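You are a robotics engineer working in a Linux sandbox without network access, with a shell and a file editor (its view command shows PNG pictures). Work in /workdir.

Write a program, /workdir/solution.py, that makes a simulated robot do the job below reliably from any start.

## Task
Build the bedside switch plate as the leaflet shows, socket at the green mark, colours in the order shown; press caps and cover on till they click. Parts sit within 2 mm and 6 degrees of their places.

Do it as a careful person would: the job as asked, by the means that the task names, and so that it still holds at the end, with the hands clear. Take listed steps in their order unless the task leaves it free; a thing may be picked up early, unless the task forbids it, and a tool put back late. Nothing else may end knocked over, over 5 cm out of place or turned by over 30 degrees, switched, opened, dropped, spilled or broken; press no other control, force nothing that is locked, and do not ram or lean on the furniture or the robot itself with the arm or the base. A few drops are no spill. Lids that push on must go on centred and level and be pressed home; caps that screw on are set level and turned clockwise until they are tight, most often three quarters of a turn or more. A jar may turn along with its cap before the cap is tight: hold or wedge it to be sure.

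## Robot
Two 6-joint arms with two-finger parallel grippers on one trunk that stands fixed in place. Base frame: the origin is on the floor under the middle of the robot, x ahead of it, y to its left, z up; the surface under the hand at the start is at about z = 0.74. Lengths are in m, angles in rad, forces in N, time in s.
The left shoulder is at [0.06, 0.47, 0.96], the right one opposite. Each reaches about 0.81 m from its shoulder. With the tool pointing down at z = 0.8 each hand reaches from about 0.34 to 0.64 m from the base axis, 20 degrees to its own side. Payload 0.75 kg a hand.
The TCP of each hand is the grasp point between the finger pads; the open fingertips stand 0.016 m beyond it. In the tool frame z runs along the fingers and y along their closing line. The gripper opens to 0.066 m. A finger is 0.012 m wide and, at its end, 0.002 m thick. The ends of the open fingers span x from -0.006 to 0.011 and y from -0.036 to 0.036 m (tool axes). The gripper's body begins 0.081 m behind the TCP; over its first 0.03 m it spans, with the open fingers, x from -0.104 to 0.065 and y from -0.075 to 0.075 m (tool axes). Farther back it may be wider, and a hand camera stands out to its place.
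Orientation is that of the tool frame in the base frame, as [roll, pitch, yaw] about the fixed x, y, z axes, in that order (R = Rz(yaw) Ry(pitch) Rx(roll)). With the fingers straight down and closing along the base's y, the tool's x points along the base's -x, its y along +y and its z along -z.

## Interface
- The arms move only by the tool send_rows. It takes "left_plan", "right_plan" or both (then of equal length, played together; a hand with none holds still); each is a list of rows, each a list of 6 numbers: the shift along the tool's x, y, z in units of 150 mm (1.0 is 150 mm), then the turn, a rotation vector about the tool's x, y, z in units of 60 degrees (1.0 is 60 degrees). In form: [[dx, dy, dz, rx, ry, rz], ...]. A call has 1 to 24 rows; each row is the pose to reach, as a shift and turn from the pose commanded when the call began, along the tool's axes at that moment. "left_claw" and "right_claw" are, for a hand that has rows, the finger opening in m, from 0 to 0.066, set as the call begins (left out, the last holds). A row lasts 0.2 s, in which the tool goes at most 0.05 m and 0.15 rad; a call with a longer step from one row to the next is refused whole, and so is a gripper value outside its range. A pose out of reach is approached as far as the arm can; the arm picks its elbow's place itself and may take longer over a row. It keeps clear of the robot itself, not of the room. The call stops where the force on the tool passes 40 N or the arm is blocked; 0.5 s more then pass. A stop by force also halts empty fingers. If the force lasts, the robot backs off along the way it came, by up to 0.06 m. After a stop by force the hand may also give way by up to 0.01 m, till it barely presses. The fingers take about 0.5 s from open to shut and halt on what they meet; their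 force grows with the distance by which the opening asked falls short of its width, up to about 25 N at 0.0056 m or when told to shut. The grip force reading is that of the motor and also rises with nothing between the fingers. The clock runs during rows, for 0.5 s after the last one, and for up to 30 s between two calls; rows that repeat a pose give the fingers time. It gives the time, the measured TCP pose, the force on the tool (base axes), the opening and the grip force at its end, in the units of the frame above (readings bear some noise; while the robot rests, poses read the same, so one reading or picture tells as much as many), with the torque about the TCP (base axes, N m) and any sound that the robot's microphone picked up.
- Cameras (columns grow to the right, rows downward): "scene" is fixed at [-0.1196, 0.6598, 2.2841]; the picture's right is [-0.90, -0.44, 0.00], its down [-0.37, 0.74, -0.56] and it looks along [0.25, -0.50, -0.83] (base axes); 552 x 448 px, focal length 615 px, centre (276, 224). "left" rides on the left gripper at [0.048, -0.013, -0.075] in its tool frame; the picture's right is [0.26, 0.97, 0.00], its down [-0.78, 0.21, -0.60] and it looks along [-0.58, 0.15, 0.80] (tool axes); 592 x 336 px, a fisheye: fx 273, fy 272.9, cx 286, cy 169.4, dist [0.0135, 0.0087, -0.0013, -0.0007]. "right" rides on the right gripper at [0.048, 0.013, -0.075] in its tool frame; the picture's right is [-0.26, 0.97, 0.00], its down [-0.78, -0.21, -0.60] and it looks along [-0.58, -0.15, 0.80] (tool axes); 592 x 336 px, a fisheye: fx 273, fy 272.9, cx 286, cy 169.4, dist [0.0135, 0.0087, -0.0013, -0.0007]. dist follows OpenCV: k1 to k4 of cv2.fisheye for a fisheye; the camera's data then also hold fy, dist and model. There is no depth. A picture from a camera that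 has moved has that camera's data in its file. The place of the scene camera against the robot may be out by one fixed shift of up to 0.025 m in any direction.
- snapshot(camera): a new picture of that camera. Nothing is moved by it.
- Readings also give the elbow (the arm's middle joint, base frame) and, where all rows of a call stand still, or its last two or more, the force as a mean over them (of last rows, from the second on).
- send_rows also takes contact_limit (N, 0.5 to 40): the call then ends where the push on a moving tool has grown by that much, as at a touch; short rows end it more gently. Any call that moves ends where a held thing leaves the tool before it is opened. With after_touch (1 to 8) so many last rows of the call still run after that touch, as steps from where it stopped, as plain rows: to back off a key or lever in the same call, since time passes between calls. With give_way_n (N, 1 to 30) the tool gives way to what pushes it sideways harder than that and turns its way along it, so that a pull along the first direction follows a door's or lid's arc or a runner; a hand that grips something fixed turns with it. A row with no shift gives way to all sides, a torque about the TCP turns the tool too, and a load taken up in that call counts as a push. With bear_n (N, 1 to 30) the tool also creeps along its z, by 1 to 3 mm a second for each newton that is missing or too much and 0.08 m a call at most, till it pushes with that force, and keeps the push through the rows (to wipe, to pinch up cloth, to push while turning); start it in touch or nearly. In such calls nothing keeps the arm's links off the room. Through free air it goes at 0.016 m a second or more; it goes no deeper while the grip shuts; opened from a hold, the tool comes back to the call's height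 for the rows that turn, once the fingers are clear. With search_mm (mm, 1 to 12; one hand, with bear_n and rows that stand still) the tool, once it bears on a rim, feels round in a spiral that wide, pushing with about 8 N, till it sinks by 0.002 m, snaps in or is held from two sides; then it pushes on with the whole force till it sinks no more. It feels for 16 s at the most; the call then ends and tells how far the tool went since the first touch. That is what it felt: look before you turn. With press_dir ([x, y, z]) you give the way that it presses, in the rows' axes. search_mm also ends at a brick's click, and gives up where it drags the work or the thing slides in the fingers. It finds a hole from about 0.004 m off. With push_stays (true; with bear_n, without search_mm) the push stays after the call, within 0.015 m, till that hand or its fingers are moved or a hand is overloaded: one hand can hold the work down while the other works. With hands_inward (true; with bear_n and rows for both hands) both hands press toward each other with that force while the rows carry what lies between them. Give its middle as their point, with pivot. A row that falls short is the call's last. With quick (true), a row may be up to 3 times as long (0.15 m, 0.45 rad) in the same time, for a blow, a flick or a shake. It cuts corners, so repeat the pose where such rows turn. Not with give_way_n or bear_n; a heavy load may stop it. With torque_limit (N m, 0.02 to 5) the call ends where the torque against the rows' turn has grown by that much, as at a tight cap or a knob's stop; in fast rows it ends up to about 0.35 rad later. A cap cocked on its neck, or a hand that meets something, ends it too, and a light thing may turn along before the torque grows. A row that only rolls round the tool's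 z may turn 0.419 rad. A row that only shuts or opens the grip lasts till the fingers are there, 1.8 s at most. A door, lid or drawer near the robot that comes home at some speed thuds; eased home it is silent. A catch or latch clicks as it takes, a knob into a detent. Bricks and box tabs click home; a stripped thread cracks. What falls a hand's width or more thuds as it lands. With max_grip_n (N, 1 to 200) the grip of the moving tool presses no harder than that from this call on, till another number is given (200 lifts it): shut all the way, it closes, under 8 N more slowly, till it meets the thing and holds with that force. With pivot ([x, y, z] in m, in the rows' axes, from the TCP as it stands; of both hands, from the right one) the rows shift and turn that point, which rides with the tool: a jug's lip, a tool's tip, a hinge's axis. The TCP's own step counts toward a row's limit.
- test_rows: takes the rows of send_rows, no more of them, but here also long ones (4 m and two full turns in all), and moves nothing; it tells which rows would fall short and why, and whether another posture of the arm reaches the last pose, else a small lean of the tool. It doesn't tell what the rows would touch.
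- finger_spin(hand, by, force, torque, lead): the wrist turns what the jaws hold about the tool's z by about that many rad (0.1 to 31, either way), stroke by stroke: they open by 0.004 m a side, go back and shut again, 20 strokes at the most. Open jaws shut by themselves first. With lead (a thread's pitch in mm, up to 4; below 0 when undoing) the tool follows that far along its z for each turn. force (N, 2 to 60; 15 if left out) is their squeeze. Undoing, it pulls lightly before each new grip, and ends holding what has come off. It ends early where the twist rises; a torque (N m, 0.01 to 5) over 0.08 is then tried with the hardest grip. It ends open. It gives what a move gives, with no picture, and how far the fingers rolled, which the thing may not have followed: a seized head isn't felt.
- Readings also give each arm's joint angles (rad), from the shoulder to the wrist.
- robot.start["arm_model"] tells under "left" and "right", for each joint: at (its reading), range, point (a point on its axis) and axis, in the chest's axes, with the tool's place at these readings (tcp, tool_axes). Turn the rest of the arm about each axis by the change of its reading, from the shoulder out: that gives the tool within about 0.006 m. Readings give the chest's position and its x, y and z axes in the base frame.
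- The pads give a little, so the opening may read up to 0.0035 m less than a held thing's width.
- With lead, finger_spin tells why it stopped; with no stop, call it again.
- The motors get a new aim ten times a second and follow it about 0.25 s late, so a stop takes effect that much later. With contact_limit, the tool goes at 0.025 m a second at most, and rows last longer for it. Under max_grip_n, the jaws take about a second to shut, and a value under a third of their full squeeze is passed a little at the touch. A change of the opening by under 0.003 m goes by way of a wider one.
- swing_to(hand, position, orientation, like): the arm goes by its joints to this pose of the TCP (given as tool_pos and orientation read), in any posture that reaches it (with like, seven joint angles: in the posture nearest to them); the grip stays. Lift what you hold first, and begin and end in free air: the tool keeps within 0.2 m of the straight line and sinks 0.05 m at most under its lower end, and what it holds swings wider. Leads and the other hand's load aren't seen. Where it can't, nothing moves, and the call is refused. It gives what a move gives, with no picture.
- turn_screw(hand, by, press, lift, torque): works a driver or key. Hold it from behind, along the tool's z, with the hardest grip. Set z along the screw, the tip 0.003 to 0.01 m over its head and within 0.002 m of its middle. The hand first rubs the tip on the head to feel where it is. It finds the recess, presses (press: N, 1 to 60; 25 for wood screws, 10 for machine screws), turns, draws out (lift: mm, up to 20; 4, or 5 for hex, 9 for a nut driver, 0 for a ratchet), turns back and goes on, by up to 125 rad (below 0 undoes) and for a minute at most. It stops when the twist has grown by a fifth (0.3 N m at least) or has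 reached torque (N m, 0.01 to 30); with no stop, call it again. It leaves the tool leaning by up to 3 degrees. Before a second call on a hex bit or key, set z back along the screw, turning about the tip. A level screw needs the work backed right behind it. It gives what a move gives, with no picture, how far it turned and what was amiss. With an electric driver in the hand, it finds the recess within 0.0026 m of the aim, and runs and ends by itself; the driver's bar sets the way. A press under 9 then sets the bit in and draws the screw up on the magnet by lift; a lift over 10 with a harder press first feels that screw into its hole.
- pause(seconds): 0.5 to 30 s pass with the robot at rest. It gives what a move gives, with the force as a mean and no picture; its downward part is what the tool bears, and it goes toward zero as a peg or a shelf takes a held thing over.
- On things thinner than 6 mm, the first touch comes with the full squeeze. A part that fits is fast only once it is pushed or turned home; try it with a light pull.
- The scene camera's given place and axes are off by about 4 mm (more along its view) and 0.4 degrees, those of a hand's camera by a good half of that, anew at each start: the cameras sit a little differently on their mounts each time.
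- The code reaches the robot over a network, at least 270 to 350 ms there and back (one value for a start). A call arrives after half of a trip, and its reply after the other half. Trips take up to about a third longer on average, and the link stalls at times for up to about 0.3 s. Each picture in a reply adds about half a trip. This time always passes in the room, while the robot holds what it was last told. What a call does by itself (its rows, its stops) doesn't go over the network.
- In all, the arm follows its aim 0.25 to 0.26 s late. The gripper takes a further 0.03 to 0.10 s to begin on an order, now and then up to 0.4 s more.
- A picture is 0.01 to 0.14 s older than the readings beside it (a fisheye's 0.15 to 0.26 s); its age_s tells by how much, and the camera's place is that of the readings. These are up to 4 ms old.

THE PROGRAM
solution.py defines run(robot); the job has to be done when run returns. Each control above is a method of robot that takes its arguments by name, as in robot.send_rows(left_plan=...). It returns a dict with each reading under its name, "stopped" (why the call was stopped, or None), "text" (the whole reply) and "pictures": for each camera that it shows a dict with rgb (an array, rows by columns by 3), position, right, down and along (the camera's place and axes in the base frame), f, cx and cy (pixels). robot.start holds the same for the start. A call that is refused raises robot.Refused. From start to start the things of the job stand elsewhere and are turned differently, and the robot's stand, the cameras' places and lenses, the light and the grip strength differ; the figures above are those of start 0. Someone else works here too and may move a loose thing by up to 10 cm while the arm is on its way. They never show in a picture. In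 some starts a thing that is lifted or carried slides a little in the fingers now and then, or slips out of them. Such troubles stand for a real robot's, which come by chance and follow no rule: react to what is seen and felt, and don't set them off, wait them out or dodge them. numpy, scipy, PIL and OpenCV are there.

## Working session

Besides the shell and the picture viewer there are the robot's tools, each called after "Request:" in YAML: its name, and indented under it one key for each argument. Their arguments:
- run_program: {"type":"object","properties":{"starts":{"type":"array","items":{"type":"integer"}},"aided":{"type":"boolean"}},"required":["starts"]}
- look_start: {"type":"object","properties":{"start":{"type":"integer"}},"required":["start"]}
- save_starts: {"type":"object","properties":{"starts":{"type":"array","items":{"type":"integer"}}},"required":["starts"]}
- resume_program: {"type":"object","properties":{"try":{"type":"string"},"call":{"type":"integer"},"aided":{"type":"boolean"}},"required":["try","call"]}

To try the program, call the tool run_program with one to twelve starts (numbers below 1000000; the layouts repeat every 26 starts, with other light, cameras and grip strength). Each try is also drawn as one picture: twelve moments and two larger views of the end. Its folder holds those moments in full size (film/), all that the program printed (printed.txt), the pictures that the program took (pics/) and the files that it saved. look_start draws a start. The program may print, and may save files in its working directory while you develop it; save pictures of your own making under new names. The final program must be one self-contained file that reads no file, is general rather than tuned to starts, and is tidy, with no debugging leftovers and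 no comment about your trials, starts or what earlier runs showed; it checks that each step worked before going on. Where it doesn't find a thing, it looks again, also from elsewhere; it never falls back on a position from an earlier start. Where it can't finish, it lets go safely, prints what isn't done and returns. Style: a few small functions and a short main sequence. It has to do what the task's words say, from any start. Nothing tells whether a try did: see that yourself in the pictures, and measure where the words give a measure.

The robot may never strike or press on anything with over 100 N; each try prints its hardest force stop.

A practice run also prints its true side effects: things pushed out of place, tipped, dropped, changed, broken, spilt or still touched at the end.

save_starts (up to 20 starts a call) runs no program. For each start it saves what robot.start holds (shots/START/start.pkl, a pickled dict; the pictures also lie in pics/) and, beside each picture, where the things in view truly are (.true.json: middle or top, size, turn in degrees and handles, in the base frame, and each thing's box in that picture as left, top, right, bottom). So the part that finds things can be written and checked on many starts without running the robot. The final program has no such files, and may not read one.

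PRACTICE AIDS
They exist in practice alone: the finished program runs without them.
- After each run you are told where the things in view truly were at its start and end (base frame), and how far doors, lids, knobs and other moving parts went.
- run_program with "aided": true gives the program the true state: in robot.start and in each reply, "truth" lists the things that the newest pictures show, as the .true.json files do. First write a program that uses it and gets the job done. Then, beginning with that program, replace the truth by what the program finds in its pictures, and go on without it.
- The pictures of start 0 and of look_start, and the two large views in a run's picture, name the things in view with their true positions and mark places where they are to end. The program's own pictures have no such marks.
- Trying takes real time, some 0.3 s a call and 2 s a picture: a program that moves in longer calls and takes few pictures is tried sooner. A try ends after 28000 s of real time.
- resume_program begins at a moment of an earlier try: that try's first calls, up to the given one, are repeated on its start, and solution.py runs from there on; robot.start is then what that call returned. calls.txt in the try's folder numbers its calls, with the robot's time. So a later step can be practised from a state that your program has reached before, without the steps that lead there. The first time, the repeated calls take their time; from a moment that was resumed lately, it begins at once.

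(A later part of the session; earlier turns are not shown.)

Request:
run_program:
  starts: [53,55,56,57,58,60,61,62,64,66,67,71]
  aided: true

```text
start 53: the program ran to its end; ended at 713 s after 368 calls; force stops 0; side effects: none; picture: runs/015_start53/film.png
truly, at the start (base frame, m): grid frame middle [0.286, -0.048, 0.754], turned -90.0 degrees; wide socket module middle [0.635, 0.041, 0.757], turned -108.0 degrees; pilot lamp module middle [0.546, 0.045, 0.757], turned -122.0 degrees; switch module middle [0.423, -0.013, 0.757], turned -72.0 degrees; switch module middle [0.466, 0.081, 0.757], turned -94.0 degrees; switch module middle [0.403, 0.099, 0.757], turned -95.0 degrees; switch module middle [0.435, 0.174, 0.757], turned -99.0 degrees; switch module middle [0.508, 0.19, 0.757], turned -88.0 degrees; socket face middle [0.522, -0.464, 0.746], turned -73.0 degrees; orange lens middle [0.428, -0.46, 0.746], turned -81.0 degrees; red rocker middle [0.44, -0.552, 0.746], turned -78.0 degrees; black rocker middle [0.513, -0.404, 0.746], turned -80.0 degrees; white rocker middle [0.373, -0.519, 0.746], turned -90.0 degrees; blue rocker middle [0.546, -0.545, 0.746], turned -83.0 degrees; black rocker middle [0.437, -0.364, 0.746], turned -92.0 degrees; cover plate middle [0.315, -0.326, 0.757], turned -99.0 degrees
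truly, at the end (base frame, m): grid frame middle [0.485, -0.19, 0.794], turned -90.0 degrees; wide socket module middle [0.485, -0.123, 0.79], turned -90.0 degrees; pilot lamp module middle [0.585, 0.133, 0.757], turned -112.0 degrees; switch module middle [0.418, -0.012, 0.757], turned -73.0 degrees; switch module middle [0.466, 0.081, 0.757], turned -94.0 degrees; switch module middle [0.485, -0.202, 0.79], turned -90.0 degrees; switch module middle [0.485, -0.179, 0.79], turned -90.0 degrees; switch module middle [0.485, -0.157, 0.79], turned -90.0 degrees; socket face middle [0.522, -0.464, 0.746], turned -73.0 degrees; orange lens middle [0.428, -0.46, 0.746], turned -81.0 degrees; red rocker middle [0.44, -0.552, 0.746], turned -78.0 degrees; black rocker middle [0.513, -0.404, 0.746], turned -80.0 degrees; white rocker middle [0.373, -0.519, 0.746], turned -90.0 degrees; blue rocker middle [0.546, -0.545, 0.746], turned -83.0 degrees; black rocker middle [0.437, -0.364, 0.746], turned -92.0 degrees; cover plate middle [0.315, -0.326, 0.757], turned -99.0 degrees
truly, parts that move: blue dispenser pump head slides from 0 (shut) to 11 (open) mm: -0 at the start, -0 to -0 on the way, -0 at the end
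Not fitted: switch module, switch module, lamp module, socket face, red rocker, black rocker, white rocker, blue rocker, black rocker, orange lens, cover plate (the fingers did not close on it).

start 55: the program ran to its end; ended at 354 s after 159 calls; force stops 0; side effects: none; picture: runs/015_start55/film.png
truly, at the start (base frame, m): grid frame middle [0.348, -0.03, 0.754], turned -83.0 degrees; wide socket module middle [0.647, 0.037, 0.757], turned -100.0 degrees; pilot lamp module middle [0.566, 0.025, 0.757], turned -66.0 degrees; switch module middle [0.473, 0.023, 0.757], turned -97.0 degrees; switch module middle [0.575, 0.09, 0.757], turned -104.0 degrees; switch module middle [0.491, 0.117, 0.757], turned -64.0 degrees; switch module middle [0.419, 0.164, 0.757], turned -90.0 degrees; switch module middle [0.541, 0.182, 0.757], turned -88.0 degrees; socket face middle [0.551, -0.466, 0.746], turned -67.0 degrees; orange lens middle [0.449, -0.444, 0.746], turned -81.0 degrees; red rocker middle [0.417, -0.543, 0.746], turned -86.0 degrees; black rocker middle [0.563, -0.372, 0.746], turned -86.0 degrees; white rocker middle [0.333, -0.483, 0.746], turned -83.0 degrees; blue rocker middle [0.516, -0.572, 0.746], turned -110.0 degrees; black rocker middle [0.449, -0.403, 0.746], turned -90.0 degrees; cover plate middle [0.34, -0.329, 0.757], turned -93.0 degrees
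truly, at the end (base frame, m): grid frame middle [0.535, -0.19, 0.794], turned -90.0 degrees; wide socket module middle [0.414, -0.042, 0.757], turned -92.0 degrees; pilot lamp module middle [0.566, 0.025, 0.757], turned -66.0 degrees; switch module middle [0.473, 0.023, 0.757], turned -97.0 degrees; switch module middle [0.575, 0.09, 0.757], turned -104.0 degrees; switch module middle [0.491, 0.117, 0.757], turned -64.0 degrees; switch module middle [0.419, 0.164, 0.757], turned -90.0 degrees; switch module middle [0.541, 0.182, 0.757], turned -88.0 degrees; socket face middle [0.551, -0.466, 0.746], turned -67.0 degrees; orange lens middle [0.449, -0.444, 0.746], turned -81.0 degrees; red rocker middle [0.417, -0.543, 0.746], turned -86.0 degrees; black rocker middle [0.563, -0.372, 0.746], turned -86.0 degrees; white rocker middle [0.333, -0.483, 0.746], turned -83.0 degrees; blue rocker middle [0.516, -0.572, 0.746], turned -110.0 degrees; black rocker middle [0.449, -0.403, 0.746], turned -90.0 degrees; cover plate middle [0.34, -0.329, 0.757], turned -93.0 degrees
truly, parts that move: blue dispenser pump head slides from 0 (shut) to 11 (open) mm: -0 at the start, -0 to -0 on the way, -0 at the end
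Not fitted: socket module, switch module, switch module, switch module, switch module, switch module, lamp module, socket face, red rocker, black rocker, white rocker, blue rocker, black rocker, orange lens, cover plate (the fingers did not close on it).

start 56: the program ran to its end; ended at 340 s after 159 calls; force stops 0; side effects: none; picture: runs/015_start56/film.png
truly, at the start (base frame, m): grid frame middle [0.286, -0.027, 0.754], turned -92.0 degrees; wide socket module middle [0.518, 0.069, 0.757], turned -88.0 degrees; pilot lamp module middle [0.511, -0.002, 0.757], turned -89.0 degrees; switch module middle [0.432, 0.012, 0.757], turned -70.0 degrees; switch module middle [0.387, 0.068, 0.757], turned -96.0 degrees; switch module middle [0.45, 0.107, 0.757], turned -95.0 degrees; switch module middle [0.385, 0.165, 0.757], turned -54.0 degrees; switch module middle [0.625, 0.033, 0.757], turned -64.0 degrees; socket face middle [0.528, -0.485, 0.746], turned -90.0 degrees; orange lens middle [0.435, -0.437, 0.746], turned -63.0 degrees; red rocker middle [0.432, -0.489, 0.746], turned -90.0 degrees; black rocker middle [0.495, -0.376, 0.746], turned -111.0 degrees; white rocker middle [0.3, -0.489, 0.746], turned -88.0 degrees; blue rocker middle [0.446, -0.552, 0.746], turned -104.0 degrees; black rocker middle [0.433, -0.354, 0.746], turned -94.0 degrees; cover plate middle [0.318, -0.312, 0.757], turned -97.0 degrees
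truly, at the end (base frame, m): grid frame middle [0.485, -0.19, 0.794], turned -90.0 degrees; wide socket module middle [0.36, -0.006, 0.757], turned -89.0 degrees; pilot lamp module middle [0.511, -0.002, 0.757], turned -89.0 degrees; switch module middle [0.432, 0.012, 0.757], turned -70.0 degrees; switch module middle [0.387, 0.068, 0.757], turned -96.0 degrees; switch module middle [0.45, 0.107, 0.757], turned -95.0 degrees; switch module middle [0.385, 0.165, 0.757], turned -54.0 degrees; switch module middle [0.625, 0.033, 0.757], turned -64.0 degrees; socket face middle [0.528, -0.485, 0.746], turned -90.0 degrees; orange lens middle [0.435, -0.437, 0.746], turned -63.0 degrees; red rocker middle [0.432, -0.489, 0.746], turned -90.0 degrees; black rocker middle [0.495, -0.376, 0.746], turned -111.0 degrees; white rocker middle [0.3, -0.489, 0.746], turned -88.0 degrees; blue rocker middle [0.446, -0.552, 0.746], turned -104.0 degrees; black rocker middle [0.433, -0.354, 0.746], turned -94.0 degrees; cover plate middle [0.318, -0.312, 0.757], turned -97.0 degrees
Not fitted: socket module, switch module, switch module, switch module, switch module, switch module, lamp module, socket face, red rocker, black rocker, white rocker, blue rocker, black rocker, orange lens, cover plate (the fingers did not close on it).

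start 57: the program ran to its end; ended at 1118 s after 610 calls; force stops 0; side effects: none; picture: runs/015_start57/film.png
truly, at the start (base frame, m): grid frame middle [0.321, -0.048, 0.754], turned -86.0 degrees; wide socket module middle [0.506, 0.094, 0.757], turned -86.0 degrees; pilot lamp module middle [0.514, -0.004, 0.757], turned -83.0 degrees; switch module middle [0.437, 0.019, 0.757], turned -100.0 degrees; switch module middle [0.435, 0.066, 0.757], turned -97.0 degrees; switch module middle [0.412, 0.143, 0.757], turned -112.0 degrees; switch module middle [0.341, 0.169, 0.757], turned -77.0 degrees; switch module middle [0.501, 0.199, 0.757], turned -77.0 degrees; socket face middle [0.603, -0.42, 0.746], turned -67.0 degrees; orange lens middle [0.417, -0.439, 0.746], turned -96.0 degrees; red rocker middle [0.434, -0.511, 0.746], turned -82.0 degrees; black rocker middle [0.491, -0.435, 0.746], turned -115.0 degrees; white rocker middle [0.311, -0.497, 0.746], turned -84.0 degrees; blue rocker middle [0.639, -0.543, 0.746], turned -82.0 degrees; black rocker middle [0.452, -0.384, 0.746], turned -96.0 degrees; cover plate middle [0.314, -0.324, 0.757], turned -85.0 degrees
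truly, at the end (base frame, m): grid frame middle [0.485, -0.19, 0.794], turned -90.0 degrees; pilot lamp module middle [0.485, -0.267, 0.79], turned -90.0 degrees; switch module middle [0.485, -0.245, 0.79], turned -90.0 degrees; socket face middle [0.485, -0.123, 0.805], turned -90.0 degrees; orange lens middle [0.485, -0.267, 0.805], turned -90.0 degrees; red rocker middle [0.485, -0.156, 0.805], turned -90.0 degrees; black rocker middle [0.485, -0.178, 0.805], turned -90.0 degrees; white rocker middle [0.486, -0.201, 0.805], turned -90.0 degrees; blue rocker middle [0.486, -0.223, 0.805], turned -90.0 degrees; black rocker middle [0.485, -0.245, 0.805], turned -90.0 degrees; cover plate middle [0.485, -0.19, 0.802], turned -90.0 degrees; blue dispenser pump head middle [0.405, 0.32, 0.896], slid to -0.0 (shut 0.0, open 0.011); blue dispenser pump middle [0.405, 0.325, 0.811], turned -90.0 degrees; brass thumb nut middle [0.295, 0.32, 0.747], turned 90.0 degrees; frame rest middle [0.314, -0.324, 0.746], turned -85.0 degrees; black dispenser pump head middle [0.475, 0.32, 0.896], slid to -0.0 (shut 0.0, open 0.011)
truly, parts that move: blue dispenser pump head slides from 0 (shut) to 11 (open) mm: -0 at the start, -0 to -0 on the way, -0 at the end; black dispenser pump head slides from 0 (shut) to 11 (open) mm: -0 at the start, -0 to -0 on the way, -0 at the end

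start 58: the program ran to its end; ended at 353 s after 159 calls; force stops 0; side effects: none; picture: runs/015_start58/film.png
truly, at the start (base frame, m): grid frame middle [0.306, -0.027, 0.754], turned -96.0 degrees; wide socket module middle [0.575, 0.078, 0.757], turned -75.0 degrees; pilot lamp module middle [0.515, -0.003, 0.757], turned -84.0 degrees; switch module middle [0.432, 0.023, 0.757], turned -102.0 degrees; switch module middle [0.411, 0.082, 0.757], turned -124.0 degrees; switch module middle [0.502, 0.097, 0.757], turned -74.0 degrees; switch module middle [0.393, 0.168, 0.757], turned -76.0 degrees; switch module middle [0.471, 0.175, 0.757], turned -117.0 degrees; socket face middle [0.499, -0.485, 0.746], turned -88.0 degrees; orange lens middle [0.457, -0.435, 0.746], turned -95.0 degrees; red rocker middle [0.428, -0.56, 0.746], turned -104.0 degrees; black rocker middle [0.5, -0.393, 0.746], turned -90.0 degrees; white rocker middle [0.396, -0.495, 0.746], turned -85.0 degrees; blue rocker middle [0.638, -0.476, 0.746], turned -107.0 degrees; black rocker middle [0.425, -0.39, 0.746], turned -94.0 degrees; cover plate middle [0.323, -0.345, 0.757], turned -91.0 degrees
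truly, at the end (base frame, m): grid frame middle [0.485, -0.19, 0.794], turned -90.0 degrees; wide socket module middle [0.37, -0.019, 0.757], turned -88.0 degrees; pilot lamp module middle [0.515, -0.003, 0.757], turned -84.0 degrees; switch module middle [0.432, 0.023, 0.757], turned -102.0 degrees; switch module middle [0.411, 0.082, 0.757], turned -124.0 degrees; switch module middle [0.502, 0.097, 0.757], turned -74.0 degrees; switch module middle [0.393, 0.168, 0.757], turned -76.0 degrees; switch module middle [0.471, 0.175, 0.757], turned -117.0 degrees; socket face middle [0.499, -0.485, 0.746], turned -88.0 degrees; orange lens middle [0.457, -0.435, 0.746], turned -95.0 degrees; red rocker middle [0.428, -0.56, 0.746], turned -104.0 degrees; black rocker middle [0.5, -0.393, 0.746], turned -90.0 degrees; white rocker middle [0.396, -0.495, 0.746], turned -85.0 degrees; blue rocker middle [0.638, -0.476, 0.746], turned -107.0 degrees; black rocker middle [0.425, -0.39, 0.746], turned -94.0 degrees; cover plate middle [0.323, -0.345, 0.757], turned -91.0 degrees
Not fitted: socket module, switch module, switch module, switch module, switch module, switch module, lamp module, socket face, red rocker, black rocker, white rocker, blue rocker, black rocker, orange lens, cover plate (the fingers did not close on it).

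start 60: the program ran to its end; ended at 339 s after 159 calls; force stops 0; side effects: none; picture: runs/015_start60/film.png
truly, at the start (base frame, m): grid frame middle [0.282, -0.054, 0.754], turned -91.0 degrees; wide socket module middle [0.496, 0.081, 0.757], turned -93.0 degrees; pilot lamp module middle [0.519, 0.001, 0.757], turned -87.0 degrees; switch module middle [0.44, -0.014, 0.757], turned -114.0 degrees; switch module middle [0.431, 0.057, 0.757], turned -101.0 degrees; switch module middle [0.433, 0.114, 0.757], turned -96.0 degrees; switch module middle [0.352, 0.138, 0.757], turned -62.0 degrees; switch module middle [0.611, 0.118, 0.757], turned -71.0 degrees; socket face middle [0.611, -0.435, 0.746], turned -75.0 degrees; orange lens middle [0.525, -0.498, 0.746], turned -82.0 degrees; red rocker middle [0.386, -0.547, 0.746], turned -103.0 degrees; black rocker middle [0.51, -0.438, 0.746], turned -64.0 degrees; white rocker middle [0.44, -0.482, 0.746], turned -108.0 degrees; blue rocker middle [0.569, -0.56, 0.746], turned -121.0 degrees; black rocker middle [0.503, -0.369, 0.746], turned -74.0 degrees; cover plate middle [0.319, -0.314, 0.757], turned -94.0 degrees
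truly, at the end (base frame, m): grid frame middle [0.485, -0.19, 0.794], turned -90.0 degrees; wide socket module middle [0.345, -0.011, 0.757], turned -90.0 degrees; pilot lamp module middle [0.519, 0.001, 0.757], turned -87.0 degrees; switch module middle [0.44, -0.014, 0.757], turned -114.0 degrees; switch module middle [0.431, 0.057, 0.757], turned -101.0 degrees; switch module middle [0.433, 0.114, 0.757], turned -96.0 degrees; switch module middle [0.352, 0.138, 0.757], turned -62.0 degrees; switch module middle [0.611, 0.118, 0.757], turned -71.0 degrees; socket face middle [0.611, -0.435, 0.746], turned -75.0 degrees; orange lens middle [0.525, -0.498, 0.746], turned -82.0 degrees; red rocker middle [0.386, -0.547, 0.746], turned -103.0 degrees; black rocker middle [0.51, -0.438, 0.746], turned -64.0 degrees; white rocker middle [0.44, -0.482, 0.746], turned -108.0 degrees; blue rocker middle [0.569, -0.56, 0.746], turned -121.0 degrees; black rocker middle [0.503, -0.369, 0.746], turned -74.0 degrees; cover plate middle [0.319, -0.314, 0.757], turned -94.0 degrees
Not fitted: socket module, switch module, switch module, switch module, switch module, switch module, lamp module, socket face, red rocker, black rocker, white rocker, blue rocker, black rocker, orange lens, cover plate (the fingers did not close on it).

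start 61: the program ran to its end; ended at 372 s after 168 calls; force stops 0; side effects: none; picture: runs/015_start61/film.png
truly, at the start (base frame, m): grid frame middle [0.302, -0.027, 0.754], turned -83.0 degrees; wide socket module middle [0.627, -0.011, 0.757], turned -116.0 degrees; pilot lamp module middle [0.547, -0.009, 0.757], turned -83.0 degrees; switch module middle [0.424, -0.003, 0.757], turned -85.0 degrees; switch module middle [0.424, 0.076, 0.757], turned -66.0 degrees; switch module middle [0.432, 0.168, 0.757], turned -121.0 degrees; switch module middle [0.311, 0.147, 0.757], turned -74.0 degrees; switch module middle [0.63, 0.14, 0.757], turned -102.0 degrees; socket face middle [0.515, -0.473, 0.746], turned -67.0 degrees; orange lens middle [0.405, -0.465, 0.746], turned -79.0 degrees; red rocker middle [0.449, -0.562, 0.746], turned -76.0 degrees; black rocker middle [0.542, -0.409, 0.746], turned -95.0 degrees; white rocker middle [0.27, -0.496, 0.746], turned -92.0 degrees; blue rocker middle [0.382, -0.529, 0.746], turned -120.0 degrees; black rocker middle [0.437, -0.361, 0.746], turned -103.0 degrees; cover plate middle [0.308, -0.321, 0.757], turned -88.0 degrees
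truly, at the end (base frame, m): grid frame middle [0.485, -0.19, 0.794], turned -90.0 degrees; wide socket module middle [0.364, -0.037, 0.757], turned -108.0 degrees; pilot lamp module middle [0.547, -0.009, 0.757], turned -83.0 degrees; switch module middle [0.424, -0.003, 0.757], turned -85.0 degrees; switch module middle [0.424, 0.076, 0.757], turned -66.0 degrees; switch module middle [0.432, 0.168, 0.757], turned -121.0 degrees; switch module middle [0.311, 0.147, 0.757], turned -74.0 degrees; switch module middle [0.63, 0.14, 0.757], turned -102.0 degrees; socket face middle [0.515, -0.473, 0.746], turned -67.0 degrees; orange lens middle [0.405, -0.465, 0.746], turned -79.0 degrees; red rocker middle [0.449, -0.562, 0.746], turned -76.0 degrees; black rocker middle [0.542, -0.409, 0.746], turned -95.0 degrees; white rocker middle [0.27, -0.496, 0.746], turned -92.0 degrees; blue rocker middle [0.382, -0.529, 0.746], turned -120.0 degrees; black rocker middle [0.437, -0.361, 0.746], turned -103.0 degrees; cover plate middle [0.308, -0.321, 0.757], turned -88.0 degrees
Not fitted: socket module, switch module, switch module, switch module, switch module, switch module, lamp module, socket face, red rocker, black rocker, white rocker, blue rocker, black rocker, orange lens, cover plate (the fingers did not close on it).

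start 62: the program ran to its end; ended at 349 s after 159 calls; force stops 0; side effects: none; picture: runs/015_start62/film.png
truly, at the start (base frame, m): grid frame middle [0.306, -0.079, 0.754], turned -80.0 degrees; wide socket module middle [0.524, 0.079, 0.757], turned -96.0 degrees; pilot lamp module middle [0.456, 0.057, 0.757], turned -101.0 degrees; switch module middle [0.443, 0.008, 0.757], turned -78.0 degrees; switch module middle [0.37, 0.075, 0.757], turned -111.0 degrees; switch module middle [0.303, 0.071, 0.757], turned -94.0 degrees; switch module middle [0.419, 0.193, 0.757], turned -92.0 degrees; switch module middle [0.61, 0.043, 0.757], turned -120.0 degrees; socket face middle [0.5, -0.458, 0.746], turned -98.0 degrees; orange lens middle [0.427, -0.433, 0.746], turned -83.0 degrees; red rocker middle [0.413, -0.496, 0.746], turned -119.0 degrees; black rocker middle [0.504, -0.368, 0.746], turned -98.0 degrees; white rocker middle [0.323, -0.505, 0.746], turned -90.0 degrees; blue rocker middle [0.597, -0.567, 0.746], turned -84.0 degrees; black rocker middle [0.406, -0.39, 0.746], turned -89.0 degrees; cover plate middle [0.302, -0.339, 0.757], turned -87.0 degrees
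truly, at the end (base frame, m): grid frame middle [0.485, -0.19, 0.794], turned -90.0 degrees; wide socket module middle [0.362, -0.029, 0.757], turned -90.0 degrees; pilot lamp module middle [0.456, 0.057, 0.757], turned -101.0 degrees; switch module middle [0.443, 0.008, 0.757], turned -78.0 degrees; switch module middle [0.37, 0.075, 0.757], turned -111.0 degrees; switch module middle [0.303, 0.071, 0.757], turned -94.0 degrees; switch module middle [0.419, 0.193, 0.757], turned -92.0 degrees; switch module middle [0.61, 0.043, 0.757], turned -120.0 degrees; socket face middle [0.5, -0.458, 0.746], turned -98.0 degrees; orange lens middle [0.427, -0.433, 0.746], turned -83.0 degrees; red rocker middle [0.413, -0.496, 0.746], turned -119.0 degrees; black rocker middle [0.504, -0.368, 0.746], turned -98.0 degrees; white rocker middle [0.323, -0.505, 0.746], turned -90.0 degrees; blue rocker middle [0.597, -0.567, 0.746], turned -84.0 degrees; black rocker middle [0.406, -0.39, 0.746], turned -89.0 degrees; cover plate middle [0.302, -0.339, 0.757], turned -87.0 degrees
Not fitted: socket module, switch module, switch module, switch module, switch module, switch module, lamp module, socket face, red rocker, black rocker, white rocker, blue rocker, black rocker, orange lens, cover plate (the fingers did not close on it).

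start 64: the program ran to its end; ended at 1101 s after 609 calls; force stops 0; side effects: none; picture: runs/015_start64/film.png
truly, at the start (base frame, m): grid frame middle [0.357, -0.061, 0.754], turned -78.0 degrees; wide socket module middle [0.552, 0.085, 0.757], turned -76.0 degrees; pilot lamp module middle [0.573, -0.004, 0.757], turned -105.0 degrees; switch module middle [0.474, 0.016, 0.757], turned -99.0 degrees; switch module middle [0.475, 0.077, 0.757], turned -106.0 degrees; switch module middle [0.49, 0.176, 0.757], turned -107.0 degrees; switch module middle [0.317, 0.135, 0.757], turned -62.0 degrees; switch module middle [0.556, 0.164, 0.757], turned -109.0 degrees; socket face middle [0.658, -0.367, 0.746], turned -102.0 degrees; orange lens middle [0.524, -0.464, 0.746], turned -87.0 degrees; red rocker middle [0.434, -0.54, 0.746], turned -98.0 degrees; black rocker middle [0.549, -0.423, 0.746], turned -87.0 degrees; white rocker middle [0.313, -0.494, 0.746], turned -57.0 degrees; blue rocker middle [0.621, -0.469, 0.746], turned -107.0 degrees; black rocker middle [0.477, -0.392, 0.746], turned -112.0 degrees; cover plate middle [0.368, -0.322, 0.757], turned -92.0 degrees
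truly, at the end (base frame, m): grid frame middle [0.535, -0.19, 0.794], turned -90.0 degrees; socket face middle [0.536, -0.123, 0.805], turned -90.0 degrees; orange lens middle [0.535, -0.268, 0.805], turned -90.0 degrees; red rocker middle [0.536, -0.156, 0.805], turned -90.0 degrees; black rocker middle [0.536, -0.179, 0.805], turned -90.0 degrees; white rocker middle [0.536, -0.201, 0.805], turned -91.0 degrees; blue rocker middle [0.535, -0.223, 0.805], turned -90.0 degrees; black rocker middle [0.535, -0.245, 0.805], turned -90.0 degrees; cover plate middle [0.535, -0.19, 0.802], turned -90.0 degrees; blue dispenser pump head middle [0.455, 0.32, 0.896], slid to -0.0 (shut 0.0, open 0.011); blue dispenser pump middle [0.455, 0.325, 0.811], turned -90.0 degrees; brass thumb nut middle [0.345, 0.32, 0.747], turned 90.0 degrees; frame rest middle [0.368, -0.322, 0.746], turned -91.0 degrees; black dispenser pump head middle [0.525, 0.32, 0.896], slid to -0.0 (shut 0.0, open 0.011); brass thumb nut middle [0.345, 0.39, 0.747], turned 90.0 degrees; black dispenser pump middle [0.525, 0.325, 0.811], turned -90.0 degrees
truly, parts that move: blue dispenser pump head slides from 0 (shut) to 11 (open) mm: -0 at the start, -0 to -0 on the way, -0 at the end; black dispenser pump head slides from 0 (shut) to 11 (open) mm: -0 at the start, -0 to -0 on the way, -0 at the end

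start 66: the program ran to its end; ended at 340 s after 159 calls; force stops 0; side effects: none; picture: runs/015_start66/film.png
truly, at the start (base frame, m): grid frame middle [0.308, -0.034, 0.754], turned -101.0 degrees; wide socket module middle [0.627, 0.075, 0.757], turned -91.0 degrees; pilot lamp module middle [0.596, -0.016, 0.757], turned -76.0 degrees; switch module middle [0.514, 0.061, 0.757], turned -95.0 degrees; switch module middle [0.434, -0.008, 0.757], turned -99.0 degrees; switch module middle [0.413, 0.117, 0.757], turned -70.0 degrees; switch module middle [0.324, 0.151, 0.757], turned -125.0 degrees; switch module middle [0.415, 0.179, 0.757], turned -48.0 degrees; socket face middle [0.517, -0.477, 0.746], turned -89.0 degrees; orange lens middle [0.412, -0.432, 0.746], turned -85.0 degrees; red rocker middle [0.432, -0.514, 0.746], turned -78.0 degrees; black rocker middle [0.492, -0.364, 0.746], turned -79.0 degrees; white rocker middle [0.299, -0.477, 0.746], turned -116.0 degrees; blue rocker middle [0.602, -0.556, 0.746], turned -75.0 degrees; black rocker middle [0.418, -0.369, 0.746], turned -78.0 degrees; cover plate middle [0.304, -0.314, 0.757], turned -94.0 degrees
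truly, at the end (base frame, m): grid frame middle [0.485, -0.19, 0.794], turned -90.0 degrees; wide socket module middle [0.367, -0.057, 0.757], turned -91.0 degrees; pilot lamp module middle [0.596, -0.016, 0.757], turned -76.0 degrees; switch module middle [0.514, 0.061, 0.757], turned -95.0 degrees; switch module middle [0.434, -0.008, 0.757], turned -99.0 degrees; switch module middle [0.413, 0.117, 0.757], turned -70.0 degrees; switch module middle [0.324, 0.151, 0.757], turned -125.0 degrees; switch module middle [0.415, 0.179, 0.757], turned -48.0 degrees; socket face middle [0.517, -0.477, 0.746], turned -89.0 degrees; orange lens middle [0.412, -0.432, 0.746], turned -85.0 degrees; red rocker middle [0.432, -0.514, 0.746], turned -78.0 degrees; black rocker middle [0.492, -0.364, 0.746], turned -79.0 degrees; white rocker middle [0.299, -0.477, 0.746], turned -116.0 degrees; blue rocker middle [0.602, -0.556, 0.746], turned -75.0 degrees; black rocker middle [0.418, -0.369, 0.746], turned -78.0 degrees; cover plate middle [0.304, -0.314, 0.757], turned -94.0 degrees
truly, parts that move: blue dispenser pump head slides from 0 (shut) to 11 (open) mm: -0 at the start, -0 to -0 on the way, -0 at the end
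Not fitted: socket module, switch module, switch module, switch module, switch module, switch module, lamp module, socket face, red rocker, black rocker, white rocker, blue rocker, black rocker, orange lens, cover plate (the fingers did not close on it).

start 67: the program ran to its end; ended at 1447 s after 794 calls; force stops 0; side effects: none; picture: runs/015_start67/film.png
truly, at the start (base frame, m): grid frame middle [0.293, -0.068, 0.754], turned -96.0 degrees; wide socket module middle [0.599, 0.109, 0.757], turned -99.0 degrees; pilot lamp module middle [0.532, -0.003, 0.757], turned -93.0 degrees; switch module middle [0.439, -0.019, 0.757], turned -101.0 degrees; switch module middle [0.385, 0.074, 0.757], turned -84.0 degrees; switch module middle [0.426, 0.141, 0.757], turned -72.0 degrees; switch module middle [0.404, 0.193, 0.757], turned -92.0 degrees; switch module middle [0.511, 0.126, 0.757], turned -98.0 degrees; socket face middle [0.612, -0.49, 0.746], turned -94.0 degrees; orange lens middle [0.533, -0.47, 0.746], turned -83.0 degrees; red rocker middle [0.417, -0.525, 0.746], turned -81.0 degrees; black rocker middle [0.541, -0.387, 0.746], turned -82.0 degrees; white rocker middle [0.425, -0.464, 0.746], turned -70.0 degrees; blue rocker middle [0.531, -0.521, 0.746], turned -108.0 degrees; black rocker middle [0.433, -0.384, 0.746], turned -72.0 degrees; cover plate middle [0.318, -0.348, 0.757], turned -93.0 degrees
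truly, at the end (base frame, m): grid frame middle [0.486, -0.19, 0.794], turned -90.0 degrees; socket face middle [0.485, -0.123, 0.807], turned -90.0 degrees; orange lens middle [0.486, -0.267, 0.805], turned -90.0 degrees; red rocker middle [0.486, -0.156, 0.805], turned -92.0 degrees; black rocker middle [0.485, -0.178, 0.805], turned -90.0 degrees; white rocker middle [0.486, -0.2, 0.805], turned -90.0 degrees; blue rocker middle [0.486, -0.222, 0.805], turned -90.0 degrees; black rocker middle [0.486, -0.245, 0.805], turned -90.0 degrees; cover plate middle [0.475, -0.181, 0.813], turned -88.0 degrees; blue dispenser pump head middle [0.405, 0.32, 0.896], slid to -0.0 (shut 0.0, open 0.011); blue dispenser pump middle [0.405, 0.325, 0.811], turned -90.0 degrees; frame rest middle [0.318, -0.348, 0.746], turned -93.0 degrees; black dispenser pump head middle [0.475, 0.32, 0.896], slid to -0.0 (shut 0.0, open 0.011); black dispenser pump middle [0.475, 0.325, 0.811], turned -90.0 degrees; pump rack middle [0.475, 0.325, 0.798], turned -90.0 degrees; green dispenser pump head middle [0.545, 0.32, 0.896], slid to -0.0 (shut 0.0, open 0.011)
truly, parts that move: blue dispenser pump head slides from 0 (shut) to 11 (open) mm: -0 at the start, -0 to -0 on the way, -0 at the end; green dispenser pump head slides from 0 (shut) to 11 (open) mm: -0 at the start, -0 to -0 on the way, -0 at the end; black dispenser pump head slides from 0 (shut) to 11 (open) mm: -0 at the start, -0 to -0 on the way, -0 at the end
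Not fitted: cover plate (the right arm stopped: out of reach).

start 71: the program ran to its end; ended at 803 s after 414 calls; force stops 1, the hardest at 40 N; side effects: none; picture: runs/015_start71/film.png
truly, at the start (base frame, m): grid frame middle [0.306, -0.066, 0.754], turned -81.0 degrees; wide socket module middle [0.526, 0.083, 0.757], turned -78.0 degrees; pilot lamp module middle [0.536, -0.011, 0.757], turned -100.0 degrees; switch module middle [0.446, -0.002, 0.757], turned -100.0 degrees; switch module middle [0.451, 0.059, 0.757], turned -87.0 degrees; switch module middle [0.446, 0.175, 0.757], turned -106.0 degrees; switch module middle [0.329, 0.139, 0.757], turned -105.0 degrees; switch module middle [0.646, 0.132, 0.757], turned -119.0 degrees; socket face middle [0.56, -0.47, 0.746], turned -98.0 degrees; orange lens middle [0.487, -0.461, 0.746], turned -50.0 degrees; red rocker middle [0.399, -0.548, 0.746], turned -67.0 degrees; black rocker middle [0.511, -0.397, 0.746], turned -75.0 degrees; white rocker middle [0.343, -0.494, 0.746], turned -74.0 degrees; blue rocker middle [0.529, -0.558, 0.746], turned -91.0 degrees; black rocker middle [0.441, -0.36, 0.746], turned -104.0 degrees; cover plate middle [0.317, -0.339, 0.757], turned -94.0 degrees
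truly, at the end (base frame, m): grid frame middle [0.485, -0.19, 0.794], turned -90.0 degrees; wide socket module middle [0.485, -0.123, 0.79], turned -90.0 degrees; pilot lamp module middle [0.536, -0.011, 0.757], turned -100.0 degrees; switch module middle [0.446, -0.002, 0.757], turned -100.0 degrees; switch module middle [0.373, -0.013, 0.757], turned -91.0 degrees; switch module middle [0.485, -0.179, 0.79], turned -90.0 degrees; switch module middle [0.329, 0.139, 0.757], turned -105.0 degrees; switch module middle [0.485, -0.156, 0.79], turned -90.0 degrees; socket face middle [0.56, -0.47, 0.746], turned -98.0 degrees; orange lens middle [0.487, -0.461, 0.746], turned -50.0 degrees; red rocker middle [0.399, -0.548, 0.746], turned -67.0 degrees; black rocker middle [0.511, -0.397, 0.746], turned -75.0 degrees; white rocker middle [0.343, -0.494, 0.746], turned -74.0 degrees; blue rocker middle [0.529, -0.558, 0.746], turned -91.0 degrees; black rocker middle [0.441, -0.36, 0.746], turned -104.0 degrees; cover plate middle [0.317, -0.339, 0.757], turned -94.0 degrees
truly, parts that move: blue dispenser pump head slides from 0 (shut) to 11 (open) mm: -0 at the start, -0 to -0 on the way, -0 at the end; black dispenser pump head slides from 0 (shut) to 11 (open) mm: -0 at the start, -0 to -0 on the way, -0 at the end; green dispenser pump head slides from 0 (shut) to 11 (open) mm: -0 at the start, -0 to -0 on the way, -0 at the end
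Not fitted: switch module, switch module, switch module, lamp module, socket face, red rocker, black rocker, white rocker, blue rocker, black rocker, orange lens, cover plate (the fingers did not close on it).
```

```bash
cd /workdir && ls dev tmp runs | head -150 && wc -l dev/p*.py
```

```text
dev:
build.sh
bundle.py
data.py
dbg.py
e1.py
e2.py
e3.py
e4.py
e5.py
ed.py
hooks.py
kin.py
lib0.py
m1.py
m2.py
m3.py
p1_base.py
p2_shapes.py
p3_view.py
p4_arm.py
p5_find.py
p6_job.py
rec.py
replay.py
vis0.py

runs:
002_start1
003_start0
004_start0
004_start1
005_start0
005_start26
005_start52
006_start0
006_start26
007_start0
008_start0
008_start1
008_start2
008_start3
008_start4
008_start5
008_start6
008_start7
008_start8
008_start9
009_start10
009_start11
009_start12
009_start14
009_start16
010_start1
010_start2
011_start0
011_start3
012_start0
012_start14
012_start3
012_start9
013_start0
013_start1
013_start10
013_start2
013_start4
013_start5
013_start6
013_start7
013_start8
013_start9
014_start36
014_start37
014_start38
014_start39
014_start40
014_start41
014_start42
014_start43
014_start44
014_start45
015_start53
015_start55
015_start56
015_start57
015_start58
015_start60
015_start61
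015_start62
015_start64
015_start66
015_start67
015_start71

tmp:
A0.pkl
A26.pkl
a1.py
a10.py
a2.py
a3.py
a4.py
a5.py
a6.py
a7.py
a8.py
a9.py
all.py
an.py
b.png
b1.py
b2.py
c1.py
cams0.pkl
cams26.pkl
cams52.pkl
cov.py
crop.py
ctl.py
d1.py
d2.py
d3.py
d4.py
d5.py
d6.py
d7.py
d8.py
dry.py
ds.py
e.py
f1.py
ft_36.pkl
ft_37.pkl
ft_38.pkl
ft_39.pkl
ft_40.pkl
ft_41.pkl
ft_42.pkl
ft_43.pkl
ft_44.pkl
ft_45.pkl
g1.py
g2.py
g3.py
l1.py
l2.py
l3.py
l4.py
l5.py
l6.py
   91 dev/p1_base.py
  166 dev/p2_shapes.py
  170 dev/p3_view.py
  209 dev/p4_arm.py
   99 dev/p5_find.py
  431 dev/p6_job.py
 1166 total
```

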